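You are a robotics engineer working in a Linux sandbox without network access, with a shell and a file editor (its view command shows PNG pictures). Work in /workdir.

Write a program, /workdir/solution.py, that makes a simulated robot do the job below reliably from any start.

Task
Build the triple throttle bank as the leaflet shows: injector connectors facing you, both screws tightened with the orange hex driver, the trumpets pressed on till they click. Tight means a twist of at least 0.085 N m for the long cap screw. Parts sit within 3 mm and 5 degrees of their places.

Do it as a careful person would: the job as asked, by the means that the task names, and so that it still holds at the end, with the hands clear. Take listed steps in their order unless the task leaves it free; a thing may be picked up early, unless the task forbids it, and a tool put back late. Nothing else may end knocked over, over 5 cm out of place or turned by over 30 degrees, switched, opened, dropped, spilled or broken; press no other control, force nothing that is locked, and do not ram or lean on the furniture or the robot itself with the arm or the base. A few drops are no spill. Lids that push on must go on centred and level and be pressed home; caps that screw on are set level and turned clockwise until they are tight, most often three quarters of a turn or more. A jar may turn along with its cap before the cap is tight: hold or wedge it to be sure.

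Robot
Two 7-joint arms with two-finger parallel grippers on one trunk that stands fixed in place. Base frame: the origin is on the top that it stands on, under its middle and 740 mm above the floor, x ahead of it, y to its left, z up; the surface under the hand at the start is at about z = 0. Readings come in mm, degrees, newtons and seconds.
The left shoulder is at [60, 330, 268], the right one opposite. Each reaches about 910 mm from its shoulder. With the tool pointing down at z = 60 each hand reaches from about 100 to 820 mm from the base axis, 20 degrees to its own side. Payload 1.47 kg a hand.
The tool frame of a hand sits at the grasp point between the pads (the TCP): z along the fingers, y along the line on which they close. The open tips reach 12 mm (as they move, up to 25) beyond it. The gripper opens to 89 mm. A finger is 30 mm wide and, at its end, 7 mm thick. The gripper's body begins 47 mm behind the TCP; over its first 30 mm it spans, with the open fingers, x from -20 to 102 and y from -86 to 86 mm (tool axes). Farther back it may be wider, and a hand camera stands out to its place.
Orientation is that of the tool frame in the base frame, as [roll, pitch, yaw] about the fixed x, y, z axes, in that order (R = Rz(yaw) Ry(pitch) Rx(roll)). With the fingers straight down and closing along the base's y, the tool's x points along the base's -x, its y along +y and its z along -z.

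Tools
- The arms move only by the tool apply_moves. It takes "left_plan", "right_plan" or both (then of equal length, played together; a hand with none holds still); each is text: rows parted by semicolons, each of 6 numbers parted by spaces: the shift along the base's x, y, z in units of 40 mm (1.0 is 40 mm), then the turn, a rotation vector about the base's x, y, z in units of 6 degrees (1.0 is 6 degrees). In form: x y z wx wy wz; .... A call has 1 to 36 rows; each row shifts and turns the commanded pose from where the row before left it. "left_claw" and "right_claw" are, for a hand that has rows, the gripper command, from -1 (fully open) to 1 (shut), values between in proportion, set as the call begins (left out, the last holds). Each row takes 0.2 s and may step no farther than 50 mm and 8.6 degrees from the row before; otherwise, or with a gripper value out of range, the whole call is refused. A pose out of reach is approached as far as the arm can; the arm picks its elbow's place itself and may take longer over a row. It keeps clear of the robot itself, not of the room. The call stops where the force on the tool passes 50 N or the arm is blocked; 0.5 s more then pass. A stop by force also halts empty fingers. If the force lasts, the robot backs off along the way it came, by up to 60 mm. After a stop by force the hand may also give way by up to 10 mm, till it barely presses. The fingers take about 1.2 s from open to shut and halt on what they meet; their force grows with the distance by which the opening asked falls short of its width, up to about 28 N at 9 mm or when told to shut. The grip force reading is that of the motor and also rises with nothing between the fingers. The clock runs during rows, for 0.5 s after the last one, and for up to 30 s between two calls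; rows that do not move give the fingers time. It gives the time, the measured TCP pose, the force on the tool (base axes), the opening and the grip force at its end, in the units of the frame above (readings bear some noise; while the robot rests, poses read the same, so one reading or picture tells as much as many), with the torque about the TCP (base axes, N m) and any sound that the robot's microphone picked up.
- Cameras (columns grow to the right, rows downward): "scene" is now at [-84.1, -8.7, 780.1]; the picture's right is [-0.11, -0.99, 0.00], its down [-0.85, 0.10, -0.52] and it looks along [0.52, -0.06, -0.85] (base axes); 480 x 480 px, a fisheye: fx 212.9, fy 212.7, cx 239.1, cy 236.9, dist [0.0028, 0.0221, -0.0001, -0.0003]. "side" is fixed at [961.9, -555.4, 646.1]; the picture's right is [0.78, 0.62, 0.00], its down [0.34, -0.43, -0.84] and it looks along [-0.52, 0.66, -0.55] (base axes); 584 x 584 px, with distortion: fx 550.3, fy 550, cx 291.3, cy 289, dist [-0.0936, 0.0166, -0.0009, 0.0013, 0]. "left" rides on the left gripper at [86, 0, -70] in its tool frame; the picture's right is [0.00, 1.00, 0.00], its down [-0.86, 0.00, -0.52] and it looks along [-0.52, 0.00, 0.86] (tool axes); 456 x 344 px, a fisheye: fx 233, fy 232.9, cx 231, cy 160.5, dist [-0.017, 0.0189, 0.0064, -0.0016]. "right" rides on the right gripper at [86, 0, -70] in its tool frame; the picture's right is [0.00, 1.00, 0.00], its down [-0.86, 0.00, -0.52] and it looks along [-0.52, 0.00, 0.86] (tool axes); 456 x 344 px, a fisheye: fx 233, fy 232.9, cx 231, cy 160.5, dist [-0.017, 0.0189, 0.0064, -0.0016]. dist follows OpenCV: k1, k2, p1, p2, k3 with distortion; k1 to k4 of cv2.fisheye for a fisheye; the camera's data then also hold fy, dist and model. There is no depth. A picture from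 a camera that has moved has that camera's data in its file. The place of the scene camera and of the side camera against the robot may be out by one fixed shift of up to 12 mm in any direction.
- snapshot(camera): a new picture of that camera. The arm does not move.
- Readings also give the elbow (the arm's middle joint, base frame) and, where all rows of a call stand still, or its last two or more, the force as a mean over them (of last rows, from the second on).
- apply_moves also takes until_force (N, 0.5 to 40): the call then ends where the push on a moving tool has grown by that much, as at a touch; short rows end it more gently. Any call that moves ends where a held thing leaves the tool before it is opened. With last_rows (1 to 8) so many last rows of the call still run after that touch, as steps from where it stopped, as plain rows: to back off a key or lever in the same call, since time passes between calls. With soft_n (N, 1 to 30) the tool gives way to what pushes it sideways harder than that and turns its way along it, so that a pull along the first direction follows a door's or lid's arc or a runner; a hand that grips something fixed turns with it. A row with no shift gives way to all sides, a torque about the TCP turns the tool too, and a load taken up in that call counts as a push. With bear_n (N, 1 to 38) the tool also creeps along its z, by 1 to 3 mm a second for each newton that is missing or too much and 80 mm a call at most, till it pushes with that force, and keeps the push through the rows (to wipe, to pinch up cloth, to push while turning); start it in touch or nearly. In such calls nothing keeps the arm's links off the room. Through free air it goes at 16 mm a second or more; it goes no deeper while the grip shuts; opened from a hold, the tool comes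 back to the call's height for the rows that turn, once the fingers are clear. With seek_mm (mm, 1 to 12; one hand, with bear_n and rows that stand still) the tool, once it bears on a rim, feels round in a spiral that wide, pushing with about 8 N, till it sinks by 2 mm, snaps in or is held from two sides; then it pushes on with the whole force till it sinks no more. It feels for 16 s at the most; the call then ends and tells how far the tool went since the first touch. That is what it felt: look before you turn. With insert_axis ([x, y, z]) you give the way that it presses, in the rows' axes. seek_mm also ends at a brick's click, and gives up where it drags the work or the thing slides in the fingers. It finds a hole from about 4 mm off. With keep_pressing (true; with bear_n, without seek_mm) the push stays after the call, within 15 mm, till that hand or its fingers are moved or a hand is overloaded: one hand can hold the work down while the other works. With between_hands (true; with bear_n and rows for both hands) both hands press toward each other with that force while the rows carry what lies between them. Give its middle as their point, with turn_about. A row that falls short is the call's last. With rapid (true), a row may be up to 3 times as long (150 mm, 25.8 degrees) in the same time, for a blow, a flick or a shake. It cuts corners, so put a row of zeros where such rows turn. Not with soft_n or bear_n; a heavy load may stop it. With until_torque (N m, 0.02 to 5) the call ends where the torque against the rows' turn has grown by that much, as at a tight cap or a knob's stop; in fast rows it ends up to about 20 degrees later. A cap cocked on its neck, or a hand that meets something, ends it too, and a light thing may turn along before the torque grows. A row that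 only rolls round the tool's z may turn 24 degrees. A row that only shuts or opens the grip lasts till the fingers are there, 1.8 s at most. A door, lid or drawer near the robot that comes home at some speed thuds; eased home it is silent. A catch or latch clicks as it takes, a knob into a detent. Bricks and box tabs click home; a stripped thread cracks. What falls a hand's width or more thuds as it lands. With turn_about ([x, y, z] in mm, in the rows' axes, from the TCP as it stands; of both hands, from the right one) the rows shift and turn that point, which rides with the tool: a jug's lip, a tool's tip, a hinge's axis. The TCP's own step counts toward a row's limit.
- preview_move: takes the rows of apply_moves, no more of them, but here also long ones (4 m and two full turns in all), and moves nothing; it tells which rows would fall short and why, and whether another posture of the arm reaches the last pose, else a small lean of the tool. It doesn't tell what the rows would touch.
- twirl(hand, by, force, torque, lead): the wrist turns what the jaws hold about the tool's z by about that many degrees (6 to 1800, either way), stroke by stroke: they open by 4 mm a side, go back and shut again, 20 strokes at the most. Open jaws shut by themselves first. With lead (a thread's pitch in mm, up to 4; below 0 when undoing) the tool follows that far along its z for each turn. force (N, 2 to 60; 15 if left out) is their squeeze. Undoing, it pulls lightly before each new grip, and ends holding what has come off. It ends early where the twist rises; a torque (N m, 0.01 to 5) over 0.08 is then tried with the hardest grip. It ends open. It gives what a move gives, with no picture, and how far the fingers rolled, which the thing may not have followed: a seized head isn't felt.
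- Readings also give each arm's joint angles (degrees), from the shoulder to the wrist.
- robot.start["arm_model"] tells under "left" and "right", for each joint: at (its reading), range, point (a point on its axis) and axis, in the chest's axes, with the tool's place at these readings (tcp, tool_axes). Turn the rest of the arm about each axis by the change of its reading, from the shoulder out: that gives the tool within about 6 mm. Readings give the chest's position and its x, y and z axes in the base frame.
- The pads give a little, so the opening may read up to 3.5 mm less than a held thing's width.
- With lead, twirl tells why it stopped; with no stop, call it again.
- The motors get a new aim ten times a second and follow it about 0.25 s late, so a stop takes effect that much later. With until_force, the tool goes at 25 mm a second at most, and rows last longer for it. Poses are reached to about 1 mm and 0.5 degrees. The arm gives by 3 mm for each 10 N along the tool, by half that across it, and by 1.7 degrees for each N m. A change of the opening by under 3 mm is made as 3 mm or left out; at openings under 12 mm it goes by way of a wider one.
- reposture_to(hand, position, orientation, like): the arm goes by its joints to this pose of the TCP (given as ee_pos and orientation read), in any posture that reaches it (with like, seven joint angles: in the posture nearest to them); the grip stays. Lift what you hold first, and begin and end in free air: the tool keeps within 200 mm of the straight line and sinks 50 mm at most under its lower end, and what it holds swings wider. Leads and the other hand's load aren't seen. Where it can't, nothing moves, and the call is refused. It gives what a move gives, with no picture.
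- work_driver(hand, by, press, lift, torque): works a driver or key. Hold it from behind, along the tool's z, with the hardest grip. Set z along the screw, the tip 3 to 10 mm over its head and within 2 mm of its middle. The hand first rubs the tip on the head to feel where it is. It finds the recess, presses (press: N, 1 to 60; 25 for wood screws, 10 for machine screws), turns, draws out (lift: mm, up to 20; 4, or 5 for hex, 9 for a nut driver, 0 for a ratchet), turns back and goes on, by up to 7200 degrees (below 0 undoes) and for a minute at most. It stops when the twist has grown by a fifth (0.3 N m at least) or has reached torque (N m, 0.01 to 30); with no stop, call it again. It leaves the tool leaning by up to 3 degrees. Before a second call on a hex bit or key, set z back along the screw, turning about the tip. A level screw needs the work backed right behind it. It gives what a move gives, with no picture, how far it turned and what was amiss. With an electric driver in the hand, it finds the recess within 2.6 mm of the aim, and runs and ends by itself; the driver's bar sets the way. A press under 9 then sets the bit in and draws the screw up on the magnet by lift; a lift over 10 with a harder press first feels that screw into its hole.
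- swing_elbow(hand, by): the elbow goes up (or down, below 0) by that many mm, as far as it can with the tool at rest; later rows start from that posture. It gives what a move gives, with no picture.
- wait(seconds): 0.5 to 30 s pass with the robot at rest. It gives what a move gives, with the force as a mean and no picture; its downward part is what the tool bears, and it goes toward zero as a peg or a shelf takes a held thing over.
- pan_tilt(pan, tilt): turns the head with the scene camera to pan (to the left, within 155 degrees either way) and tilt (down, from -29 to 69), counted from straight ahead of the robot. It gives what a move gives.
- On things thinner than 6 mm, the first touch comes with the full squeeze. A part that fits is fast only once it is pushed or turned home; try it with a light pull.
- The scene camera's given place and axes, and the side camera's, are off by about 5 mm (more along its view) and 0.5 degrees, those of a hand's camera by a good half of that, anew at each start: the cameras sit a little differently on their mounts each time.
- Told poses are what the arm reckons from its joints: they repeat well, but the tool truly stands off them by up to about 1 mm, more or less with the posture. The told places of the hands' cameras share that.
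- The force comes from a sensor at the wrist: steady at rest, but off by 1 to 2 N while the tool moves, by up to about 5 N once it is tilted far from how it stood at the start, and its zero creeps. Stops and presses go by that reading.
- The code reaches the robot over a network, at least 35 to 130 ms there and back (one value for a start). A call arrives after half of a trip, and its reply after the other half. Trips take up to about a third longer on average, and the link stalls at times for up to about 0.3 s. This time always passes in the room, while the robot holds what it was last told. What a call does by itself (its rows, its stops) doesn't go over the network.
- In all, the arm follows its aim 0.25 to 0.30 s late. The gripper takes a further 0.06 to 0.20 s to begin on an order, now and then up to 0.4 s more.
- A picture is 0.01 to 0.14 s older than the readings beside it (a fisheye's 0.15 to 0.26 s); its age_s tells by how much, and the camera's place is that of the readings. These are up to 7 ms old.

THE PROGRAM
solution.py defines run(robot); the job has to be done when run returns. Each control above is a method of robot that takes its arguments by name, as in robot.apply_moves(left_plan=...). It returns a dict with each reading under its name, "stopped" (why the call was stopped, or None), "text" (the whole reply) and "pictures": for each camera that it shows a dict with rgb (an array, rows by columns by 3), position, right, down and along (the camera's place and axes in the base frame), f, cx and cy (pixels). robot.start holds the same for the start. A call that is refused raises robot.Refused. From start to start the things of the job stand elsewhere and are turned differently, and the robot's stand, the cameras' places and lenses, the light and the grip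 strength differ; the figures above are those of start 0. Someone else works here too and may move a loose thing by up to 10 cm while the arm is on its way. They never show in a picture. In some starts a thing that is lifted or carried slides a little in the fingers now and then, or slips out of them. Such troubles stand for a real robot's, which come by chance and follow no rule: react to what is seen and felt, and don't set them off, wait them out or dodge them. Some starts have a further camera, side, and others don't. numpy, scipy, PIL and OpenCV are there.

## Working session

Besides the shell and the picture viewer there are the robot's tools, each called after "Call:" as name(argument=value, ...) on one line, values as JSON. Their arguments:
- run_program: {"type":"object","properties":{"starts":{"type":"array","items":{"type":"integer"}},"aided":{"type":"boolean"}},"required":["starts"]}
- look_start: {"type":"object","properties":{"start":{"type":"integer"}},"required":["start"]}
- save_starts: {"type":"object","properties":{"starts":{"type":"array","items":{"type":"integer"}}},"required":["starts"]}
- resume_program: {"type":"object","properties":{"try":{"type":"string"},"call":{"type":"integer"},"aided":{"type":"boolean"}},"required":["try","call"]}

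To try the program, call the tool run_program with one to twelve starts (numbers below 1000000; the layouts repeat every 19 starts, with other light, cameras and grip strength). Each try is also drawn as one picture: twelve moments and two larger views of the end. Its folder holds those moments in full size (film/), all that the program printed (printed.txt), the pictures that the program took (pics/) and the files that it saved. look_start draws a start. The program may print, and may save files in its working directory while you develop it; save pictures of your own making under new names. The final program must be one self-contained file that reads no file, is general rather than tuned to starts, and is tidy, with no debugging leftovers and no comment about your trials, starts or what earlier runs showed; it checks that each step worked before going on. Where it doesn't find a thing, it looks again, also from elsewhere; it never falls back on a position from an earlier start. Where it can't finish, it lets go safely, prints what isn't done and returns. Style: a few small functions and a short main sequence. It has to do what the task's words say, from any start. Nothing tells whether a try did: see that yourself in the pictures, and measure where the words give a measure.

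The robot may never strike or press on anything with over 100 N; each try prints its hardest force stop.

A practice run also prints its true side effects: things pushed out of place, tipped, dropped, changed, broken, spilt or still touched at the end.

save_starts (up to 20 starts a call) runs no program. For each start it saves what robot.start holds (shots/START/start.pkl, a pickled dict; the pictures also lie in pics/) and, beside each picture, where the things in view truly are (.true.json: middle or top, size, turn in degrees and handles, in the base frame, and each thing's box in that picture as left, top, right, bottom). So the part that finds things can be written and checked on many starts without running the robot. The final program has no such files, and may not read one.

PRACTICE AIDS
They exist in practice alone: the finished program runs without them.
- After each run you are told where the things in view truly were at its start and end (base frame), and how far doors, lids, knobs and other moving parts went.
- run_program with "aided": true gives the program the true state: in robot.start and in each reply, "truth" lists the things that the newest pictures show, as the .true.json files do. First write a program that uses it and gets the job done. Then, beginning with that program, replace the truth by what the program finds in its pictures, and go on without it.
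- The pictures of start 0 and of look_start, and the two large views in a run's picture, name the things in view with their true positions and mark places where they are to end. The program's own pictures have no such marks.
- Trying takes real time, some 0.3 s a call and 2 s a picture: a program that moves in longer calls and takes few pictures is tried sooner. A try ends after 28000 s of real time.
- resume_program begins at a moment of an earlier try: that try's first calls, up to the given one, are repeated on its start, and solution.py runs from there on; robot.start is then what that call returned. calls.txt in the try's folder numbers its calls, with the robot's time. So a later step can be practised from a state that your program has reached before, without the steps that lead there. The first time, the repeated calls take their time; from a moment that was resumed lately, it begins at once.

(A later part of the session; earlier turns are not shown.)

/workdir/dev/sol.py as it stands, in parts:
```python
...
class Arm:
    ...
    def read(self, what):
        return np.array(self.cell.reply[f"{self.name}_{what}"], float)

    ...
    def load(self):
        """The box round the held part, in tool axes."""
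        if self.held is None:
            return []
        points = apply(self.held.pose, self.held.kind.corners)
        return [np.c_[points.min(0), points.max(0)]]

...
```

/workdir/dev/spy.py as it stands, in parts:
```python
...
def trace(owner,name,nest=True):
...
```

Call:
run_program(starts=[29,33,34,35,36,37], aided=true)

```text
start 29: the program ran to its end; ended at 1658 s after 902 calls; force stops 0; side effects: none; picture: runs/050_start29/film.png
truly, at the start (base frame, mm): seat seal middle [541.0, -240.0, 6.0], turned -88.0 degrees; rail injector middle [249.0, -178.0, 34.0], turned 154.0 degrees; seat seal middle [193.0, -354.0, 6.0], turned 89.0 degrees; rail injector middle [498.0, -17.0, 34.0], turned -68.0 degrees; seat seal middle [568.0, -290.0, 6.0], turned -114.0 degrees; rail injector middle [300.0, -314.0, 34.0], turned -60.0 degrees; rail spacer middle [573.0, -333.0, 15.0], turned 56.0 degrees; rail spacer middle [500.0, -461.0, 15.0], turned -169.0 degrees; fuel rail middle [604.0, -3.0, 16.0], turned 88.0 degrees; long cap screw middle [490.0, 203.0, 30.0], turned 90.0 degrees; long cap screw middle [490.0, 247.0, 30.0], turned 90.0 degrees; intake trumpet middle [598.0, 170.0, 23.0], turned 25.0 degrees; intake trumpet middle [412.0, 244.0, 23.0], turned 167.0 degrees; intake trumpet middle [362.0, 462.0, 23.0], turned -47.0 degrees; triple bank leaflet middle [232.0, 81.0, 133.0], turned 91.0 degrees; large hex driver middle [570.0, 325.0, 80.0], turned 90.0 degrees
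truly, at the end (base frame, mm): seat seal middle [450.0, -25.0, 51.0], turned -73.0 degrees; rail injector middle [457.0, -25.0, 69.0], turned 91.0 degrees; seat seal middle [450.0, 55.0, 51.0], turned 86.0 degrees; rail injector middle [457.0, 55.0, 69.0], turned 90.0 degrees; seat seal middle [450.0, -105.0, 51.0], turned -85.0 degrees; rail injector middle [457.0, -105.0, 69.0], turned 89.0 degrees; rail spacer middle [475.0, -65.0, 75.0], turned 56.0 degrees; rail spacer middle [475.0, 15.0, 75.0], turned -153.0 degrees; fuel rail middle [462.0, -13.0, 106.0], turned 90.0 degrees; long cap screw middle [475.0, -65.0, 76.0], turned 102.0 degrees; long cap screw middle [475.0, 15.0, 76.0], turned 70.0 degrees; intake trumpet middle [400.0, -105.0, 98.0], turned 41.0 degrees; intake trumpet middle [400.0, -25.0, 98.0], turned -178.0 degrees; intake trumpet middle [400.0, 55.0, 98.0], turned -62.0 degrees; large hex driver middle [571.0, 325.0, 80.0], turned 90.0 degrees
Trouble: the driver has slid askew in the fingers.

start 33: the program ran to its end; ended at 1610 s after 934 calls; force stops 0; side effects: none; picture: runs/050_start33/film.png
truly, at the start (base frame, mm): seat seal middle [537.0, -231.0, 6.0], turned 99.0 degrees; rail injector middle [322.0, -122.0, 34.0], turned 30.0 degrees; seat seal middle [376.0, -95.0, 6.0], turned 104.0 degrees; rail injector middle [261.0, -161.0, 34.0], turned 128.0 degrees; seat seal middle [484.0, -150.0, 6.0], turned 143.0 degrees; rail injector middle [598.0, -126.0, 34.0], turned -127.0 degrees; rail spacer middle [611.0, -297.0, 15.0], turned 122.0 degrees; rail spacer middle [585.0, -63.0, 15.0], turned 104.0 degrees; fuel rail middle [579.0, 101.0, 16.0], turned 69.0 degrees; long cap screw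 middle [490.0, 303.0, 30.0], turned 90.0 degrees; long cap screw middle [490.0, 347.0, 30.0], turned 90.0 degrees; intake trumpet middle [470.0, 504.0, 23.0], turned -143.0 degrees; intake trumpet middle [415.0, 388.0, 23.0], turned 17.0 degrees; intake trumpet middle [277.0, 415.0, 23.0], turned -94.0 degrees; triple bank leaflet middle [234.0, 134.0, 133.0], turned 89.0 degrees; large hex driver middle [570.0, 425.0, 80.0], turned 90.0 degrees
truly, at the end (base frame, mm): seat seal middle [450.0, 75.0, 51.0], turned 79.0 degrees; rail injector middle [457.0, 75.0, 69.0], turned 91.0 degrees; seat seal middle [450.0, 155.0, 51.0], turned 103.0 degrees; rail injector middle [457.0, 155.0, 69.0], turned 90.0 degrees; seat seal middle [450.0, -5.0, 51.0], turned 132.0 degrees; rail injector middle [457.0, -5.0, 69.0], turned 88.0 degrees; rail spacer middle [475.0, 35.0, 75.0], turned 122.0 degrees; rail spacer middle [475.0, 115.0, 75.0], turned 90.0 degrees; fuel rail middle [462.0, 87.0, 106.0], turned 90.0 degrees; long cap screw middle [475.0, 35.0, 76.0], turned 67.0 degrees; long cap screw middle [475.0, 115.0, 76.0], turned 73.0 degrees; intake trumpet middle [400.0, 75.0, 98.0], turned -158.0 degrees; intake trumpet middle [400.0, -5.0, 98.0], turned 16.0 degrees; intake trumpet middle [400.0, 155.0, 98.0], turned -85.0 degrees; large hex driver middle [571.0, 425.0, 80.0], turned 91.0 degrees; triple bank leaflet middle [234.0, 134.0, 133.0], turned 89.0 degrees
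Trouble: the right hand met something.
Trouble: the right hand met something.
Trouble: the seal at [ 364. -121.] cannot be reached.
Trouble: the trumpet slipped out of the fingers.

start 34: the program ran to its end; ended at 426 s after 357 calls; force stops 0; side effects: none; picture: runs/050_start34/film.png
truly, at the start (base frame, mm): seat seal middle [535.0, -329.0, 6.0], turned 53.0 degrees; rail injector middle [581.0, -427.0, 34.0], turned 16.0 degrees; seat seal middle [341.0, -192.0, 6.0], turned -26.0 degrees; rail injector middle [317.0, -125.0, 34.0], turned -26.0 degrees; seat seal middle [620.0, -309.0, 6.0], turned 159.0 degrees; rail injector middle [537.0, -242.0, 34.0], turned -55.0 degrees; rail spacer middle [232.0, -316.0, 15.0], turned 41.0 degrees; rail spacer middle [466.0, -230.0, 15.0], turned 151.0 degrees; fuel rail middle [556.0, -85.0, 16.0], turned -71.0 degrees; long cap screw middle [490.0, 203.0, 30.0], turned 90.0 degrees; long cap screw middle [490.0, 247.0, 30.0], turned 90.0 degrees; intake trumpet middle [332.0, -36.0, 23.0], turned -132.0 degrees; intake trumpet middle [388.0, 260.0, 23.0], turned 120.0 degrees; intake trumpet middle [504.0, 444.0, 23.0], turned 170.0 degrees; large hex driver middle [570.0, 325.0, 80.0], turned 90.0 degrees; triple bank leaflet middle [163.0, 9.0, 133.0], turned 92.0 degrees
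truly, at the end (base frame, mm): seat seal middle [535.0, -329.0, 6.0], turned 53.0 degrees; rail injector middle [581.0, -427.0, 34.0], turned 16.0 degrees; seat seal middle [341.0, -192.0, 6.0], turned -26.0 degrees; rail injector middle [317.0, -125.0, 34.0], turned -26.0 degrees; seat seal middle [450.0, -105.0, 55.0], turned -180.0 degrees; rail injector middle [537.0, -242.0, 34.0], turned -55.0 degrees; rail spacer middle [232.0, -316.0, 15.0], turned 41.0 degrees; rail spacer middle [466.0, -230.0, 15.0], turned 151.0 degrees; fuel rail middle [556.0, -85.0, 16.0], turned -71.0 degrees; long cap screw middle [490.0, 203.0, 30.0], turned 90.0 degrees; long cap screw middle [490.0, 247.0, 30.0], turned 90.0 degrees; intake trumpet middle [332.0, -36.0, 23.0], turned -132.0 degrees; intake trumpet middle [388.0, 260.0, 23.0], turned 120.0 degrees; intake trumpet middle [504.0, 444.0, 23.0], turned 170.0 degrees; large hex driver middle [570.0, 325.0, 80.0], turned 90.0 degrees
Trouble: the seal is not in its place.
Trouble: the seal is not in its place.
Trouble: the seal does not go home.
Trouble: the seal is not in its place.
Trouble: the seal is not in its place.
Trouble: the seal does not go home.
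Trouble: the seal is not in its place.
Trouble: the seal is not in its place.
Trouble: the seal is not in its place.
Trouble: the seal is not in its place.
Not done: the seals, making room round the rail, the injectors, the spacers, the rail, putting the screws in, tightening the screws, putting the driver back, setting the connectors straight, the trumpets

start 35: the program ran to its end; ended at 1610 s after 1061 calls; force stops 0; side effects: none; picture: runs/050_start35/film.png
truly, at the start (base frame, mm): seat seal middle [598.0, -318.0, 6.0], turned -103.0 degrees; rail injector middle [392.0, -425.0, 34.0], turned -110.0 degrees; seat seal middle [544.0, -344.0, 6.0], turned -67.0 degrees; rail injector middle [500.0, -167.0, 34.0], turned -29.0 degrees; seat seal middle [554.0, -139.0, 6.0], turned -153.0 degrees; rail injector middle [213.0, -321.0, 34.0], turned 23.0 degrees; rail spacer middle [514.0, -247.0, 15.0], turned 171.0 degrees; rail spacer middle [451.0, -329.0, 15.0], turned 120.0 degrees; fuel rail middle [531.0, 15.0, 16.0], turned -80.0 degrees; long cap screw middle [490.0, 203.0, 30.0], turned 90.0 degrees; long cap screw middle [490.0, 247.0, 30.0], turned 90.0 degrees; intake trumpet middle [468.0, 325.0, 23.0], turned 101.0 degrees; intake trumpet middle [281.0, 392.0, 23.0], turned 111.0 degrees; intake trumpet middle [378.0, 413.0, 23.0], turned -24.0 degrees; triple bank leaflet middle [191.0, -41.0, 133.0], turned 85.0 degrees; large hex driver middle [570.0, 325.0, 80.0], turned 90.0 degrees
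truly, at the end (base frame, mm): seat seal middle [450.0, -25.0, 51.0], turned -105.0 degrees; rail injector middle [457.0, -25.0, 69.0], turned 90.0 degrees; seat seal middle [450.0, 55.0, 51.0], turned -67.0 degrees; rail injector middle [457.0, -105.0, 69.0], turned 91.0 degrees; seat seal middle [450.0, -105.0, 51.0], turned -153.0 degrees; rail injector middle [457.0, 55.0, 69.0], turned 91.0 degrees; rail spacer middle [475.0, 15.0, 75.0], turned 171.0 degrees; rail spacer middle [475.0, -65.0, 75.0], turned 119.0 degrees; fuel rail middle [462.0, -13.0, 106.0], turned 90.0 degrees; long cap screw middle [475.0, 15.0, 76.0], turned 83.0 degrees; long cap screw middle [475.0, -65.0, 76.0], turned 74.0 degrees; intake trumpet middle [400.0, -105.0, 98.0], turned 146.0 degrees; intake trumpet middle [400.0, 55.0, 98.0], turned 96.0 degrees; intake trumpet middle [400.0, -25.0, 98.0], turned -39.0 degrees; large hex driver middle [568.0, 325.0, 80.0], turned 90.0 degrees
Trouble: the injector has slid askew in the fingers.
Trouble: the driver has slid askew in the fingers.

start 36: the program ran to its end; ended at 1800 s after 1114 calls; force stops 0; side effects: none; picture: runs/050_start36/film.png
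truly, at the start (base frame, mm): seat seal middle [455.0, -286.0, 6.0], turned 106.0 degrees; rail injector middle [542.0, -291.0, 34.0], turned 165.0 degrees; seat seal middle [233.0, -431.0, 6.0], turned 128.0 degrees; rail injector middle [598.0, -384.0, 34.0], turned 153.0 degrees; seat seal middle [258.0, -260.0, 6.0], turned 35.0 degrees; rail injector middle [422.0, -505.0, 34.0], turned -162.0 degrees; rail spacer middle [326.0, -87.0, 15.0], turned 3.0 degrees; rail spacer middle [636.0, -231.0, 15.0], turned 65.0 degrees; fuel rail middle [585.0, 6.0, 16.0], turned -90.0 degrees; long cap screw middle [490.0, 203.0, 30.0], turned 90.0 degrees; long cap screw middle [490.0, 247.0, 30.0], turned 90.0 degrees; intake trumpet middle [437.0, 487.0, 23.0], turned -67.0 degrees; intake trumpet middle [579.0, 238.0, 23.0], turned 122.0 degrees; intake trumpet middle [427.0, 372.0, 23.0], turned 51.0 degrees; triple bank leaflet middle [171.0, 11.0, 133.0], turned 92.0 degrees; large hex driver middle [570.0, 325.0, 80.0], turned 90.0 degrees
truly, at the end (base frame, mm): seat seal middle [450.0, -105.0, 51.0], turned 119.0 degrees; rail injector middle [457.0, -105.0, 69.0], turned 90.0 degrees; seat seal middle [450.0, 55.0, 51.0], turned 141.0 degrees; rail injector middle [458.0, 55.0, 69.0], turned 90.0 degrees; seat seal middle [450.0, -25.0, 51.0], turned 62.0 degrees; rail injector middle [458.0, -25.0, 69.0], turned 91.0 degrees; rail spacer middle [475.0, 15.0, 75.0], turned 1.0 degrees; rail spacer middle [475.0, -65.0, 75.0], turned 66.0 degrees; fuel rail middle [462.0, -13.0, 106.0], turned 90.0 degrees; long cap screw middle [475.0, 15.0, 76.0], turned 88.0 degrees; long cap screw middle [475.0, -65.0, 76.0], turned 64.0 degrees; intake trumpet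 middle [400.0, 55.0, 98.0], turned -139.0 degrees; intake trumpet middle [400.0, -105.0, 98.0], turned 92.0 degrees; intake trumpet middle [400.0, -25.0, 98.0], turned 50.0 degrees; large hex driver middle [568.0, 325.0, 80.0], turned 91.0 degrees
Trouble: the injector is not in its place.
Trouble: the driver has slid askew in the fingers.
Trouble: the trumpet is not in its place.

start 37: the program ran to its end; ended at 2436 s after 1620 calls; force stops 0; side effects: none; picture: runs/050_start37/film.png
truly, at the start (base frame, mm): seat seal middle [480.0, -355.0, 6.0], turned -117.0 degrees; rail injector middle [268.0, -324.0, 34.0], turned 56.0 degrees; seat seal middle [510.0, -78.0, 6.0], turned 61.0 degrees; rail injector middle [487.0, -129.0, 34.0], turned -80.0 degrees; seat seal middle [542.0, 5.0, 6.0], turned 107.0 degrees; rail injector middle [562.0, -125.0, 34.0], turned -136.0 degrees; rail spacer middle [649.0, -146.0, 15.0], turned 131.0 degrees; rail spacer middle [343.0, 38.0, 15.0], turned -61.0 degrees; fuel rail middle [549.0, 165.0, 16.0], turned -54.0 degrees; long cap screw middle [490.0, 303.0, 30.0], turned 90.0 degrees; long cap screw middle [490.0, 347.0, 30.0], turned 90.0 degrees; intake trumpet middle [445.0, 444.0, 23.0], turned -143.0 degrees; intake trumpet middle [355.0, 378.0, 23.0], turned -76.0 degrees; intake trumpet middle [266.0, 402.0, 23.0], turned -162.0 degrees; triple bank leaflet middle [195.0, 65.0, 133.0], turned 91.0 degrees; large hex driver middle [570.0, 425.0, 80.0], turned 90.0 degrees
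truly, at the end (base frame, mm): seat seal middle [450.0, 155.0, 51.0], turned -134.0 degrees; rail injector middle [457.0, 155.0, 69.0], turned 89.0 degrees; seat seal middle [450.0, -5.0, 51.0], turned 45.0 degrees; rail injector middle [457.0, 75.0, 69.0], turned 89.0 degrees; seat seal middle [450.0, 75.0, 51.0], turned 135.0 degrees; rail injector middle [457.0, -5.0, 69.0], turned 90.0 degrees; rail spacer middle [475.0, 35.0, 75.0], turned 116.0 degrees; rail spacer middle [475.0, 115.0, 75.0], turned -47.0 degrees; fuel rail middle [462.0, 87.0, 106.0], turned 90.0 degrees; long cap screw middle [475.0, 35.0, 76.0], turned 62.0 degrees; long cap screw middle [475.0, 115.0, 76.0], turned 66.0 degrees; intake trumpet middle [400.0, -5.0, 98.0], turned -159.0 degrees; intake trumpet middle [400.0, 75.0, 98.0], turned -75.0 degrees; intake trumpet middle [400.0, 155.0, 98.0], turned -177.0 degrees; large hex driver middle [568.0, 425.0, 80.0], turned 90.0 degrees
Trouble: the right hand met something.
Trouble: the right hand met something.
Trouble: the injector has slid askew in the fingers.
Trouble: the fallen injector slipped out of the fingers.
Trouble: the driver has slid askew in the fingers.
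Trouble: the driver does not go in.
Trouble: the driver does not go in.
Trouble: the driver does not go in.
```

```bash
cd /workdir/dev; cat > sh.sh <<'EOF'
#!/bin/bash
# usage: sh.sh RUN LINES [cols]
d=$(ls -d /workdir/runs/${1}* | head -1)
sed -n "${2}p" $d/trace.txt | grep -v "'until_force': 8} $" | sed "s/^ *//; s/{'until_force': \([0-9]*\)}/uf\1/; s/{'[a-z]*_claw': \(.\{3,4\}\)[0-9]*}/claw\1/; s/ apply / /; s/'stopped': .stopped in row \([0-9]*\) ([a-z]* hand): the force on the tool changed by as much.*tool got./TOUCH r\1/" | cut -c1-${3:-160}; echo
EOF
chmod +x sh.sh; n=$(grep -n "> take" ../runs/050_start34/trace.txt | head -1 | cut -d: -f1); ./sh.sh 050_start34 "$n,$((n+125))"
```

```text
> take right seal[619.7 -309.2 -0.0 h0.0] s1.00 [-0.0 -0.0 28.5 h-0.0]
#70 88s r [620.0 -308.4 28.6 h-0.1] F [-0.1  0.3  0.4] w 21.6 claw0.53 
#72 look TRUE seal [620.0, -309.0, 6.0] y160.0 t0
= fit_part () seal[619.7 -309.2 -0.0 h0.0] s1.00 -> seal[619.7 -310.2 -0.0 h0.0] s0.82
#73 91s r [619.5 -309.3 38.9 h-0.1] F [0.  0.  0.1] w 21.6  
#74 92s r [619.0 -308.7 108.9 h-0.1] F [ 0.1 -0.2  0.2] w 21.6  
< fetch right
> offer right [0.0 -80.0 48.0 h0.0] 3
#75 93s repos r [618.8 -308.0 150.8 h-0.1] F [0.2 0.1 0.4] w 21.6  
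#76 96s repos r [449.5 -102.8 149.9 h14.8] F [-0.1 -0.2  0.2] w 21.6  
#77 97s repos r [448.6 -102.7 119.5 h14.8] F [-0.1  0.1  0.3] w 21.6  
> check_hold right
#80 HELD seal err(tool) [ 1.1 -1.4  0.4] tilt 0 dyaw  w 21.6
SLIDE red [-0.1  0.1  0.1] tilt 0.0 s0.75
< check_hold 
= fit_body () [449.4 -24.9 -0.0 h-0.0] -> ([449.4 -24.8 -0.0 h0.0] 0.83)
< offer [449.2 -103.0 76.6 h14.9]
> feel_in right [449.2 -103.0 76.6 h14.9] 3 6
#82 103s r [449.6 -102.8 76.1 h14.8] F [-1.5 -0.5  4.1] w 21.6 uf6 
> let_go right 40
#83 105s r [449.7 -102.9 76.0 h14.8] F [-0.2 -0.1  0.4] w 31.3 claw0.30 
#84 106s r [449.2 -103.2 114.5 h14.8] F [-0.1  0.1 -0.1] w 31.3  
> seen_at right seal [0.0 -80.0 48.0 h0.0]
#86 look TRUE seal [450.0, -105.0, 52.0] y175.0 t7
= fit_body () [449.4 -24.9 -0.0 h-0.0] -> ([449.3 -24.8 -0.0 h0.0] 0.84)
= fit_part () seal[449.3 -104.8 48.0 h0.0] s1.00 -> seal[448.9 -104.7 45.4 h0.0] s1.00
< seen_at [-0.5 0.2 -2.6 h-0.0]
> press_seal  (0 -80)
#87 108s r [449.2 -103.2 114.2 h14.8] F [ 0.   0.2 -0.1] w 31.3 claw0.30 
#88 109s repos r [449.0 -104.4 128.3 h-0.2] F [0.1 0.  0.4] w 31.3  
#90 look TRUE seal [450.0, -105.0, 52.0] y175.0 t7
= fit_body () [449.4 -24.9 -0.0 h-0.0] -> ([449.4 -24.8 -0.0 h0.0] 0.94)
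#93 115s r [449.7 -104.6 78.7 h-0.1] F [ 0.5 -0.1  0.1] w 15.1 claw1.0 
#94 116s r [449.7 -104.6 78.7 h-0.1] F [ 0.4 -0.1  0.4] w 15.1 uf3 {TOUCH r3}
#95 120s r [449.8 -103.9 81.4 h-0.1] F [-2.   0.2  6.4] w 8.8 uf26 {TOUCH r15}
#96 121s r [450.0 -104.2 82.7 h-0.1] F [-2.7  0.   2.2] w 8.8  
#97 122s r [450.9 -104.2 82.7 h0.0] F [-0.1  0.1  0.2] w 31.3 claw0.30 
#98 123s r [450.7 -104.2 122.8 h0.0] F [0.1 0.3 0. ] w 31.3  
> seen_at right seal [0.0 -80.0 45.0 h0.0]
#100 look TRUE seal [450.0, -105.0, 54.0] y179.0 t61
= fit_body () [449.4 -24.9 -0.0 h-0.0] -> ([449.5 -24.7 -0.0 h-0.1] 0.93)
= fit_part () seal[449.4 -104.7 45.0 h-0.1] s1.00 -> seal[448.3 -105.7 46.9 h-0.1] s0.65
< seen_at [-1.1 -1.0 1.9 h-0.0]
#101 125s r [450.7 -104.2 122.8 h0.0] F [0.  0.  0.1] w 31.3 claw0.30 
#102 126s repos r [449.4 -104.3 128.5 h0.0] F [-0.1 -0.2  0.2] w 31.3  
#104 look TRUE seal [450.0, -105.0, 54.0] y179.0 t61
= fit_body () [449.4 -24.9 -0.0 h-0.0] -> ([449.3 -25.0 -0.0 h0.0] 0.94)
#107 132s r [449.4 -105.1 78.3 h0.0] F [-0.1 -0.2  0.4] w 7.1 claw1.0 
#108 133s r [449.4 -105.1 78.3 h0.0] F [ 0.  -0.2  0.5] w 7.1 uf3 {TOUCH r2}
#109 138s r [448.5 -104.9 77.9 h0.1 t0.6] F [ 0.  -0.1  0.7] w 7.1 uf34 {TOUCH r19}
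#110 138s r [448.9 -104.6 78.1 h0.1] F [-2.2 -0.1  1.3] w 7.1  
#111 140s r [449.2 -105.1 78.2 h0.1] F [0.1 0.  0.2] w 30.8 claw0.30 
#112 141s r [449.6 -105.4 117.7 h0.1] F [ 0.1 -0.1  0.2] w 30.8  
> seen_at right seal [0.0 -80.0 45.0 h0.0]
#114 look TRUE seal [450.0, -105.0, 55.0] y179.0 t87
= fit_body () [449.4 -24.9 -0.0 h-0.0] -> ([449.0 -24.7 0.0 h-0.1] 0.89)
= fit_part () seal[449.0 -104.7 45.0 h-0.1] s1.00 -> seal[448.0 -105.2 47.2 h-0.1] s0.27
! seen_at the seal is not in its place
! press_seal the seal is not in its place
PRINT Trouble: the seal is not in its place.
> recover 
> press_seal  (0 -80)
#115 143s r [449.6 -105.3 117.7 h0.1] F [0.  0.  0.2] w 30.8 claw0.30 
#116 144s repos r [449.2 -104.3 128.1 h0.1] F [-0.1  0.1  0.4] w 30.8  
#118 look TRUE seal [450.0, -105.0, 55.0] y179.0 t87
= fit_body () [449.4 -24.9 -0.0 h-0.0] -> ([449.4 -24.7 -0.0 h-0.0] 0.93)
#124 152s r [449.4 -104.6 78.3 h0.1] F [0.1 0.2 0.2] w 7.1 claw1.0 
#125 153s r [449.5 -104.6 78.2 h0.1] F [-0.1 -0.1  0.5] w 7.1 uf3 {TOUCH r3}
#126 156s r [449.4 -104.7 78.2 h0.2] F [ 0.2 -0.2  0.1] w 7.1 uf26 {TOUCH r14}
#127 157s r [449.4 -104.7 78.2 h0.2] F [ 0.2 -0.1  0.1] w 7.1  
#128 158s r [449.3 -104.7 78.1 h0.2] F [ 0.  -0.2  0.2] w 30.8 claw0.30 
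#129 160s r [449.1 -104.3 117.9 h0.2] F [0.2 0.1 0.4] w 30.8  
> seen_at right seal [0.0 -80.0 45.0 h0.0]
#131 look TRUE seal [450.0, -105.0, 55.0] y-180.0 t90
= fit_body () [449.4 -24.9 -0.0 h-0.0] -> ([449.0 -24.6 0.0 h-0.1] 0.90)
= fit_part () seal[448.9 -104.6 45.0 h-0.1] s1.00 -> seal[447.9 -104.3 47.0 h-0.1] s0.29
! seen_at the seal is not in its place
! press_seal the seal is not in its place
PRINT Trouble: the seal is not in its place.
> recover 
> press_seal  (0 -80)
#132 162s r [449.1 -104.3 118.0 h0.2] F [ 0.3 -0.2  0.3] w 30.8 claw0.30 
#133 163s repos r [449.3 -104.5 128.6 h0.2] F [-0.1 -0.1 -0.1] w 30.8  
#135 look TRUE seal [450.0, -105.0, 55.0] y-180.0 t90
= fit_body () [449.4 -24.9 -0.0 h-0.0] -> ([449.0 -24.7 -0.0 h0.0] 0.95)
#138 169s r [448.7 -104.6 78.1 h0.2] F [-0.1  0.2  0.2] w 7.1 claw1.0 
#139 170s r [448.6 -104.6 78.1 h0.2] F [-0.3  0.1  0.4] w 7.1 uf3 {TOUCH r3}
#140 173s r [448.4 -104.9 77.9 h0.2] F [-0.5 -0.2  1.3] w 7.1 uf26 {TOUCH r14}
#141 174s r [448.6 -104.9 78.0 h0.2] F [-2.5 -0.3  1.4] w 7.1  
#142 176s r [449.0 -104.8 78.4 h0.2] F [0.  0.  0.3] w 30.8 claw0.30 
#143 177s r [449.1 -104.4 118.7 h0.2] F [-0.3  0.1  0.4] w 30.8  
> seen_at right seal [0.0 -80.0 45.0 h0.0]
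#145 look TRUE seal [450.0, -105.0, 55.0] y-180.0 t91
= fit_body () [449.4 -24.9 -0.0 h-0.0] -> ([449.4 -24.8 0.0 h-0.0] 0.91)
= fit_part () seal[449.4 -104.8 45.0 h-0.0] s1.00 -> seal[448.3 -105.1 47.2 h-0.0] s0.32
< seen_at [-1.1 -0.3 2.2 h-0.0]
#146 179s r [449.0 -104.5 118.4 h0.2] F [ 0.  -0.2  0.2] w 30.8 claw0.30 
#147 179s repos r [449.1 -104.8 128.4 h0.2] F [-0.2  0.1  0.3] w 30.8  
#149 look TRUE seal [450.0, -105.0, 55.0] y-180.0 t91
= fit_body () [449.4 -24.9 -0.0 h-0.0] -> ([449.2 -25.0 -0.0 h-0.0] 0.94)
#153 186s r [448.9 -104.8 78.8 h0.2] F [0.1 0.2 0.4] w 7.1 claw1.0 
#154 187s r [448.9 -104.8 78.7 h0.2] F [ 0.2 -0.2  0.6] w 7.1 uf3 {TOUCH r3}
#155 191s r [448.9 -104.8 78.8 h0.2] F [0.2 0.1 0.4] w 7.1 uf34 {TOUCH r18}
#156 192s r [448.9 -104.8 78.7 h0.2] F [0.5 0.1 0.4] w 7.1  
#157 194s r [448.9 -104.8 78.7 h0.2] F [ 0.1 -0.1  0.6] w 30.8 claw0.30 
#158 195s r [449.0 -105.1 119.2 h0.2] F [-0.2 -0.2  0.3] w 30.8  
> seen_at right seal [0.0 -80.0 45.0 h0.0]
#160 look TRUE seal [450.0, -105.0, 55.0] y-180.0 t91
```

View /workdir/runs/050_start34/film.png

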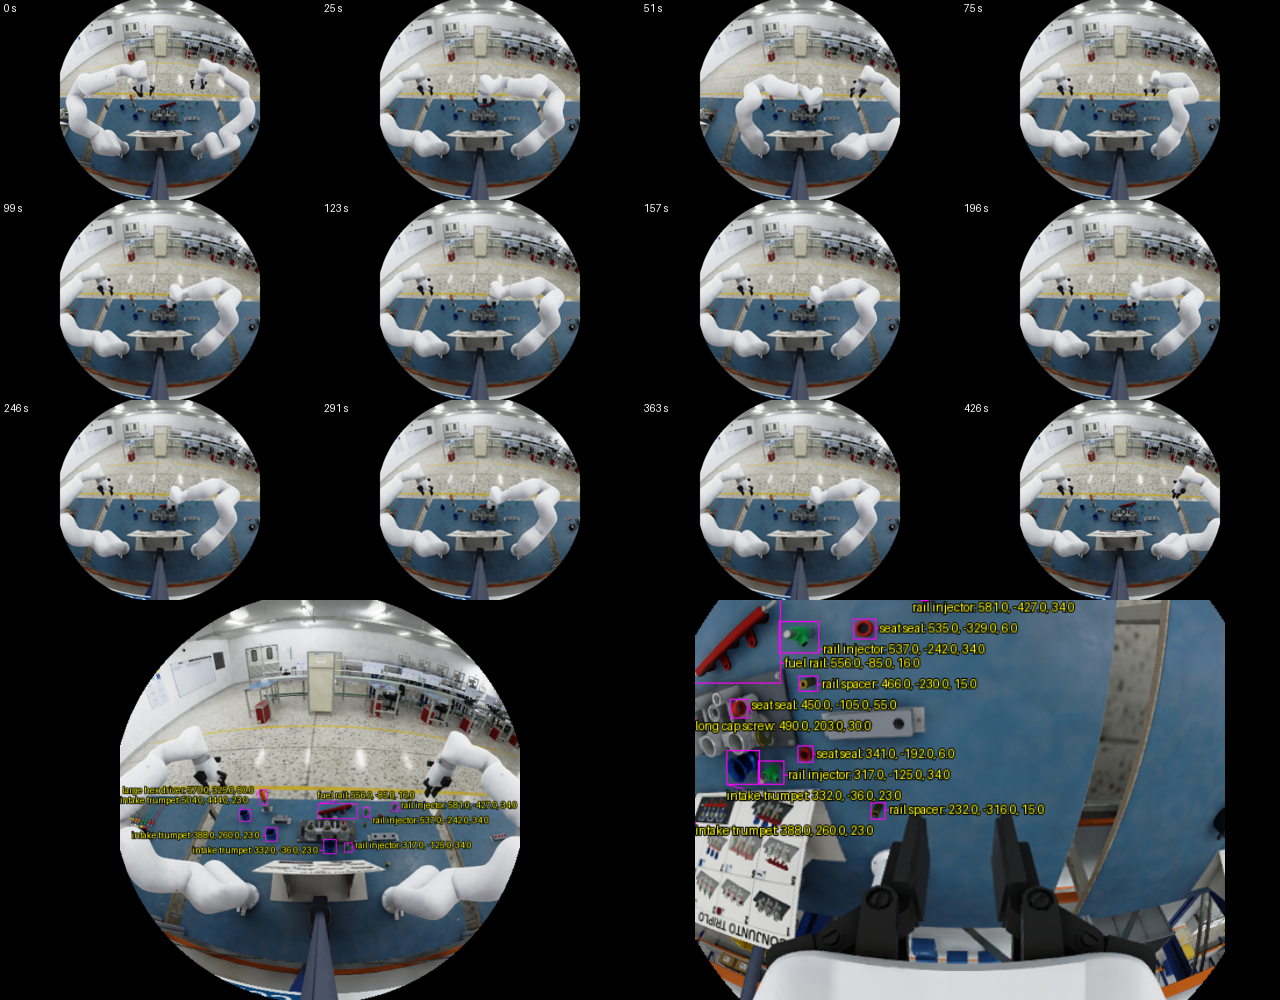

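```bash
cd /workdir/runs; cat > ../dev/seals.py <<'EOF'
import glob,re,numpy as np,sys
for f in sorted(glob.glob('/workdir/runs/0*/trace.txt')):
    if f.split('/')[-2][:3] not in sys.argv[1:]: continue
    L=open(f).read().split('\n'); out=[]; on=False; err=None
    for i,l in enumerate(L):
        if m:=re.search(r'HELD seal err\(tool\) \[([^]]*)\]',l): err=np.array(m[1].split(),float)[:2]
        if '> press_seal' in l: on=True; out.append(f'| e{err}')
        elif on and re.match(r'>',l): on=False
        if on and (m:=re.search(r'TRUE seal \[\S+ \S+ (\S+)\] y\S+ t(\d+)',l)): out.append(f'z{m[1][:-2]}t{m[2]}')
        if on and (m:=re.search(r"w (\S+) \{'\w+_claw': 1.0",l)): out.append('w'+m[1])
        if on and (m:=re.search(r"w (\S+) \{'until_force': (26|34)",l)): out.append('>'+m[1])
    print(f.split('/')[-2].replace('start',''),*out[:26])
EOF
python3 ../dev/seals.py 034 035 036 037 038 049 050 | cut -c1-220
```

```text
034_1
034_11 | e[ 0.3 -0.5] z54t1 w15.1 >14.9 z51t1 | e[-0.2 -0.5] z54t0 w15.1 >15.6 z51t0 | e[-0.2  0.1] z54t0 w15.6 >15.6 z51t0
034_8 | e[ 0.3 -0.2] z54t1 w14.4 >14.4 z52t5 | e[ 0.3 -0.5] z53t1 w14.7 >14.4 z51t1 | e[ 0.6 -0.5] z52t0 w14.7 >14.7 z51t1
034_9 | e[-0.6 -0.3] z54t1 w14.9 >14.9 z51t1 | e[-1.4 -0.1] z54t0 w14.9 >14.9 z51t0 | e[-0.8 -0.3] z54t0 w14.4 >14.4 z51t0
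035_1 | e[-0.2  0.8] z54t1 w14.7 >14.7 z51t1 | e[ 0.2 -0.5] z53t1 w14.7 >14.7 z52t5 | e[ 0.1 -0.1] z54t0 w14.7 >14.7 z51t1
035_12 | e[-1.2 -0.9] z54t0 w15.2 >15.2 z51t0 | e[-1.1  1.2] z54t0 w15.2 >15.2 z51t0 | e[ 0.2 -0.2] z54t0 w14.7 >14.7 z51t1
035_16 | e[ 0.1 -2.7] z54t0 w14.0 >14.0 z51t1 | e[-1.3 -1.4] z54t0 w14.4 >14.4 z51t0 | e[ 0.1 -2.4] z53t1 w14.4 >14.4 z51t1
035_2 | e[0.2 0.8] z53t0 w14.9 >14.9 z52t5 | e[0.6 1.3] z54t0 w15.2 >15.2 z52t5
035_7 | e[-0.   0.3] z53t2 w14.0 >14.0 z51t1 | e[-1.2 -0.4] z54t0 w14.0 >14.0 z51t1 | e[-0.5 -1. ] z54t0 w14.0 >14.0 z51t1
035_8 | e[-0.   0.8] z54t0 w14.7 >14.7 z51t0 | e[0.6 0. ] z54t1 w14.4 >14.4 z51t1
036_2 | e[0.1 0.5] z53t0 w14.9 >14.9 z51t0 | e[0.9 0.4] z54t0 w15.2 >15.2 z51t1 | e[ 0.2 -0.8] z52t7 w15.2 >15.2 z52t7
036_7 | e[-0.4 -1.5] z54t1 w14.0 >14.0 z51t0 | e[ 0.3 -0.1] z54t0 w14.0 >14.0 z51t0 | e[-1.6 -1.3] z54t0 w14.4 >14.4 z51t1
036_8 | e[0.6 1. ] z53t0 w14.7 >14.7 z51t1 | e[0.1 0.8] z54t0 w14.7 >14.4 z51t1 | e[0.8 0. ] z54t0 w14.4 >14.4 z51t1
036_9 | e[-0.3 -1. ] z54t2 w14.9 >14.9 z52t6 | e[-2.1 -1. ] z53t6 w14.9 >14.9 z51t0 | e[-1.3 -0.9] z54t0 w14.9 >14.9 z51t0
037_10
037_4
038_10
038_4
049_27 | e[ 0.  -1.3] z54t0 w13.9 >13.9 z51t0 | e[ 1.1 -2.2] z54t0 w14.4 >14.4 z51t1 | e[-0.2 -1.5] z54t0 w14.4 >14.4 z51t0
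049_28 | e[ 0.6 -0.9] z54t0 w14.4 >14.4 z51t1 | e[-0.5 -1.3] z54t0 w14.8 >14.8 z51t1 | e[-1.1 -1.7] z54t0 w14.8 >14.8 z51t1
049_29 | e[-1.2  1. ] z54t0 w14.4 >14.4 z51t0 | e[-0.7  1.3] z54t0 w14.4 >14.4 z52t5
049_30 | e[ 0.6 -0.9] z54t0 w14.0 >14.0 z51t1 | e[ 0.1 -0.7] z53t1 w14.5 >14.5 z52t2 | e[-0.1  0.2] z54t0 w14.5 >14.5 z52t5
049_31 | e[ 0.3 -0.6] z53t8 w14.8 >14.4 z51t2 | e[-0.1 -0. ] z54t0 w14.4 >14.4 z52t6 | e[-0.8  0.2] z54t0 w14.4 >14.4 z51t1
049_32 | e[-1.4  0.7] z54t0 w15.4 >15.4 z51t1 | e[-1.3  1.1] z53t0 w14.7 >14.7 z51t1 | e[-1.2  1.1] z53t0 w14.7 >14.7 z51t0
050_29 | e[0.3 2.2] z54t0 w14.4 >14.4 z51t0 | e[-0.5  1.4] z54t0 w14.4 >14.4 z52t5 | e[0.8 1. ] z53t0 w14.4 >14.4 z51t1
050_33 | e[-0.   1.1] z54t0 w13.9 >13.9 z51t1 | e[-0.1 -0.1] z54t1 w14.5 >13.9 z51t1 | e[-0.5  0.5] z54t1 w13.9 >13.9 z51t0
050_34 | e[ 1.1 -1.4] z52t7 w15.1 >8.8 z54t61 z54t61 w7.1 >7.1 z55t87 | e[ 1.1 -1.4] z55t87 w7.1 >7.1 z55t90 | e[ 1.1 -1.4] z55t90 w7.1 >7.1 z55t91 z55t91 w7.1 >7.1 z55t91 | e[ 1.1 -1.4] z55t91 w7.1
050_35 | e[0.9 0. ] z54t1 w14.5 >14.5 z51t1 | e[1.1 0.5] z54t0 w13.9 >13.9 z51t0 | e[1.1 1.6] z54t0 w14.5 >14.5 z51t1
050_36 | e[-1.1 -0. ] z54t0 w14.3 >14.3 z51t0 | e[ 0.2 -0.5] z54t0 w14.3 >14.3 z51t0 | e[-0.5  0.4] z54t0 w14.3 >14.3 z51t1
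050_37 | e[-0.8 -1. ] z54t0 w14.8 >14.8 z51t1 | e[-0.9  1. ] z54t0 w14.8 >14.8 z52t5 | e[-0.6  0.4] z54t1 w14.8 >14.8 z52t5
```

```bash
cd /workdir/dev; cat > final.py <<'EOF'
import glob,pickle,sys,numpy as np
for d in sorted(glob.glob('/workdir/runs/0*')):
    if d.split('/')[-1][:3] not in sys.argv[1:]: continue
    try: L=pickle.load(open(d+'/calls.pkl','rb'))
    except Exception: continue
    last={}
    for i,(n,k,r) in enumerate(L):
        if isinstance(r,dict) and n=='snapshot':
            for t in r.get('truth') or []:
                if t['centre'][2]>45 and 'leaflet' not in t['name']: last[t['name'].split()[-1][:4],round(t['centre'][1]/40+.125)]=(i,t['centre'][2],t['tilt'])
    n=len(L)
    print(d.split('/')[-1],n,*[f"{k[0]}:z{v[1]:.0f}t{v[2]}"+(f'@{v[0]}' if v[2]>1 else '') for k,v in sorted(last.items()) if k[0]=='seal' and v[1]<58 or v[2]>1 and v[0]>n-300])
EOF
python3 final.py 035 036 049 050; ls ../runs/049_start31; python3 -c "
import pickle
L=pickle.load(open('/workdir/runs/049_start31/calls.pkl','rb'))
print([t for t in L[0][2]['truth'] if 'seal' in t['name']][0])
for i,(n,k,r) in enumerate(L):
    if n=='snapshot':
        s=[(t['centre'],t['tilt']) for t in r['truth'] if ('seal' in t['name'] or 'inj' in t['name']) and abs(t['centre'][1]+25)<3 and t['centre'][2]>45]
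        if s and i%3==0: print(i,s)
"
```

```text
035_start1 996 seal:z54t1 seal:z51t0 seal:z51t0 seal:z51t1
035_start12 901 seal:z51t0 seal:z54t0 seal:z51t0 seal:z51t0
035_start16 1015 driv:z251t2@768 driv:z80t2@1012 seal:z51t0 seal:z51t0 seal:z51t0
035_start2 173 seal:z52t5@168 seal:z52t5@168
035_start7 902 seal:z51t1 seal:z51t0 seal:z51t1
035_start8 195 seal:z51t0 seal:z51t1
036_start2 927 driv:z80t2@925 seal:z51t0 seal:z51t0 seal:z51t1
036_start7 1338 seal:z51t0 seal:z54t0 seal:z51t0 seal:z51t1
036_start8 844 driv:z254t2@569 driv:z80t2@842 seal:z51t0 seal:z51t0 seal:z51t0
036_start9 830 driv:z246t3@560 seal:z52t1 seal:z51t0 seal:z51t1
049_start27 1037 driv:z80t2@1035 seal:z51t1 seal:z51t0 seal:z51t1
049_start28 913 seal:z51t1 seal:z51t2@911 seal:z51t1
049_start29 234 seal:z51t0 seal:z52t5@232
049_start30 1090 seal:z51t1 seal:z51t0 seal:z51t1
049_start31 824 seal:z51t2@822 seal:z52t2@822 seal:z51t0
049_start32 1147 driv:z80t2@1145 seal:z51t1 seal:z51t0 seal:z51t0
050_start29 903 seal:z54t0 seal:z51t2@901 seal:z51t0 seal:z51t0
050_start33 935 seal:z51t1 seal:z51t1 seal:z51t0
050_start34 358 seal:z54t132@312 seal:z55t90@356
050_start35 1062 driv:z254t2@800 driv:z80t2@1060 seal:z51t0 seal:z51t0 seal:z54t0 seal:z51t1
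050_start36 1115 driv:z80t2@1113 inje:z69t2@1113 seal:z51t0 seal:z51t2@1113 seal:z51t0 seal:z51t1 seal:z54t0 seal:z51t2@1113 trum:z103t15@1044 trum:z105t86@1018
050_start37 1621 driv:z80t2@1619 seal:z51t0 seal:z51t1 seal:z51t1
calls.pkl
calls.txt
cell.pkl
film
film.png
pics
printed.txt
solution.py
trace.txt
{'name': 'seat seal', 'centre': [523.0, -241.0, 6.0], 'size': [25.0, 25.0, 12.0], 'yaw': -160.0, 'tilt': 0, 'foot_top_z': [0.0, 12.0]}
138 [([451.0, -25.0, 54.0], 0)]
156 [([450.0, -25.0, 52.0], 6)]
216 [([450.0, -25.0, 52.0], 6)]
219 [([450.0, -25.0, 52.0], 6)]
252 [([450.0, -25.0, 52.0], 6)]
255 [([450.0, -25.0, 52.0], 6)]
261 [([450.0, -25.0, 52.0], 6)]
270 [([450.0, -25.0, 52.0], 6), ([456.0, -25.0, 109.0], 0)]
333 [([450.0, -25.0, 52.0], 2), ([457.0, -24.0, 70.0], 2)]
360 [([450.0, -25.0, 52.0], 2), ([457.0, -24.0, 70.0], 2)]
387 [([450.0, -25.0, 52.0], 2), ([457.0, -24.0, 70.0], 2)]
441 [([450.0, -25.0, 52.0], 2), ([457.0, -24.0, 70.0], 2)]
450 [([450.0, -25.0, 52.0], 2), ([457.0, -24.0, 70.0], 2)]
468 [([450.0, -25.0, 52.0], 2), ([457.0, -25.0, 70.0], 1)]
483 [([450.0, -25.0, 52.0], 2), ([457.0, -25.0, 70.0], 1)]
486 [([450.0, -25.0, 52.0], 2), ([457.0, -25.0, 70.0], 1)]
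510 [([450.0, -25.0, 52.0], 2), ([457.0, -25.0, 70.0], 1)]
552 [([450.0, -25.0, 52.0], 2), ([457.0, -25.0, 70.0], 1)]
570 [([450.0, -25.0, 52.0], 2), ([457.0, -25.0, 70.0], 1)]
639 [([450.0, -25.0, 52.0], 2), ([457.0, -25.0, 70.0], 1)]
654 [([450.0, -25.0, 52.0], 2), ([457.0, -25.0, 70.0], 1)]
669 [([450.0, -25.0, 52.0], 2), ([457.0, -25.0, 70.0], 1)]
672 [([450.0, -25.0, 52.0], 2), ([457.0, -25.0, 70.0], 1)]
690 [([450.0, -25.0, 52.0], 2), ([457.0, -25.0, 70.0], 1)]
696 [([450.0, -25.0, 52.0], 2), ([457.0, -25.0, 70.0], 1)]
708 [([450.0, -25.0, 52.0], 2), ([457.0, -25.0, 70.0], 1)]
711 [([450.0, -25.0, 52.0], 2), ([457.0, -25.0, 70.0], 1)]
765 [([450.0, -25.0, 52.0], 2), ([457.0, -25.0, 70.0], 1)]
768 [([450.0, -25.0, 52.0], 2), ([457.0, -25.0, 70.0], 1)]
807 [([450.0, -25.0, 52.0], 2), ([457.0, -25.0, 70.0], 1)]
822 [([450.0, -25.0, 52.0], 2), ([457.0, -25.0, 70.0], 1)]
```

```bash
cd /workdir/runs; grep -ho "'heard': [^}]*" 049*/trace.txt 050*/trace.txt | sort | uniq -c; cd ../dev; for r in 049_start31 050_start37 049_start30; do awk '/> press_seal/{on=1} /> fetch/{on=0} on' ../runs/$r/trace.txt | grep -E "press_seal|TRUE|until_force': (3|26|34)\}|claw': 1.0|< seen_at" | sed "s/^ *//; s/{'stopped.*//" | cut -c1-120; done
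```

```text
     30 'heard': 'snap'
> press_seal  (0 -80)
#97 look TRUE seal [450.0, -104.0, 53.0] y-86.0 t8
#101 127s apply r [449.7 -104.5 78.4 h-0.1] F [ 0.3  0.2 -0.3] w 14.8 {'right_claw': 1.0} 
#102 128s apply r [450.0 -104.4 77.8 h-0.1] F [ 1.   0.3 -0.2] w 14.8 {'until_force': 3} 
#103 132s apply r [449.4 -103.7 76.8 h0.1 t0.6] F [0.2 2.3 0.1] w 14.4 {'until_force': 26} 
#108 look TRUE seal [450.0, -105.0, 51.0] y-87.0 t2
< seen_at [-0.8 0.1 -0.6 h0.0]
> press_seal  (0 0)
#138 look TRUE seal [451.0, -25.0, 54.0] y11.0 t0
#142 174s apply r [450.2 -24.6 78.6 h0.3] F [0.3 2.4 0.8] w 14.4 {'right_claw': 1.0} 
#143 176s apply r [450.3 -24.5 78.6 h0.2] F [0.  1.  0.2] w 14.4 {'until_force': 3} 
#144 180s apply r [449.2 -25.1 76.9 h0.2 t0.7] F [-0.1  0.3  0.4] w 14.4 {'until_force': 26} 
#149 look TRUE seal [450.0, -25.0, 52.0] y12.0 t6
< seen_at [-0.5 -0.1 0.4 h0.0]
> press_seal  (0 80)
#194 look TRUE seal [450.0, 55.0, 54.0] y-85.0 t0
#202 242s apply r [450.2 54.9 78.5 h-0.1] F [0.  0.1 0.1] w 14.4 {'right_claw': 1.0} 
#203 243s apply r [450.6 55.1 77.1 h-0.1] F [ 0.9  0.4 -0.3] w 14.4 {'until_force': 3} 
#204 248s apply r [449.8 54.7 76.2 h-0.1 t0.8] F [ 0.3  0.1 -0.3] w 14.4 {'until_force': 26} 
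#209 look TRUE seal [450.0, 55.0, 51.0] y-85.0 t1
< seen_at [-0.8 -0.1 -0.6 h0.0]
> press_seal  (0 -80)
#134 look TRUE seal [450.0, -4.0, 54.0] y46.0 t0
#141 172s apply r [450.4 -5.6 78.2 h-0.1] F [ 0.  -0.2  1.1] w 14.8 {'right_claw': 1.0} 
#142 174s apply r [450.7 -5.1 76.9 h-0.1] F [0.1 0.  0.7] w 14.8 {'until_force': 3} 
#143 178s apply r [450.2 -5.4 75.9 h-0.1 t0.4] F [ 0.3 -0.2  0.6] w 14.8 {'until_force': 26} 
#148 look TRUE seal [450.0, -5.0, 51.0] y45.0 t1
< seen_at [-0.8 0.1 -0.8 h0.0]
> press_seal  (0 0)
#182 look TRUE seal [451.0, 75.0, 54.0] y135.0 t0
#188 231s apply l [450.3 76.3 78.3 h0.1] F [-0.4  0.8  1. ] w 14.8 {'left_claw': 1.0} 
#189 232s apply l [450.3 76.3 78.3 h0.1] F [0.  0.5 0.2] w 14.8 {'until_force': 3} 
#190 236s apply l [448.7 76.9 76.7 h0.1] F [-1.5  1.7  1.9] w 14.8 {'until_force': 26} 
#195 look TRUE seal [450.0, 75.0, 52.0] y135.0 t5
< seen_at [-0.6 0.2 0.4 h0.0]
> press_seal  (0 80)
#242 look TRUE seal [450.0, 154.0, 54.0] y-132.0 t1
#251 298s apply r [450.2 154.1 78.0 h0.2] F [0.4 0.1 0. ] w 14.8 {'right_claw': 1.0} 
#252 300s apply r [450.2 154.1 77.9 h0.2] F [0.3 0.4 0.3] w 14.8 {'until_force': 3} 
#253 304s apply r [449.2 154.0 76.3 h0.2 t0.8] F [-0.4 -0.2  0.6] w 14.8 {'until_force': 26} 
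#258 look TRUE seal [450.0, 155.0, 52.0] y-134.0 t5
< seen_at [-0.5 0.3 0.1 h0.0]
> press_seal  (0 -80)
#137 look TRUE seal [449.0, -155.0, 54.0] y45.0 t0
#144 182s apply r [449.5 -155.2 78.7 h0.2] F [-1.1  0.2  2.2] w 14.0 {'right_claw': 1.0} 
#145 184s apply r [449.6 -155.2 78.5 h0.2] F [ 0.7  0.8 -0.4] w 14.0 {'until_force': 3} 
#146 188s apply r [449.6 -155.1 76.2 h0.2 t0.6] F [ 0.1  0.3 -0.1] w 14.0 {'until_force': 26} 
#151 look TRUE seal [450.0, -155.0, 51.0] y45.0 t1
< seen_at [-0.6 -0.3 -0.5 h-0.0]
> press_seal  (0 0)
#192 look TRUE seal [451.0, -75.0, 53.0] y177.0 t1
#195 241s apply r [450.0 -75.4 78.7 h0.1] F [-0.8 -1.   0.1] w 14.5 {'right_claw': 1.0} 
#196 242s apply r [450.0 -75.4 78.7 h0.1] F [-0.6 -0.5  0.2] w 14.5 {'until_force': 3} 
#197 246s apply r [448.9 -75.5 77.0 h0.3] F [-1.  -1.2  1.1] w 14.5 {'until_force': 26} 
#202 look TRUE seal [450.0, -75.0, 52.0] y176.0 t2
< seen_at [-0.7 -0.1 -0.3 h-0.0]
> press_seal  (0 80)
#243 look TRUE seal [450.0, 5.0, 54.0] y144.0 t0
#252 304s apply r [449.4 4.3 77.9 h0.2] F [-2.7 -0.7  1.1] w 14.5 {'right_claw': 1.0} 
#253 305s apply r [449.9 4.6 77.5 h0.1] F [0.1 0.4 0.1] w 14.5 {'until_force': 3} 
#254 309s apply r [448.7 4.3 76.2 h0.2 t0.7] F [-1.7 -1.6  1.4] w 14.5 {'until_force': 26} 
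#259 look TRUE seal [450.0, 5.0, 52.0] y139.0 t5
< seen_at [-0.5 0.0 0.2 h-0.0]
```

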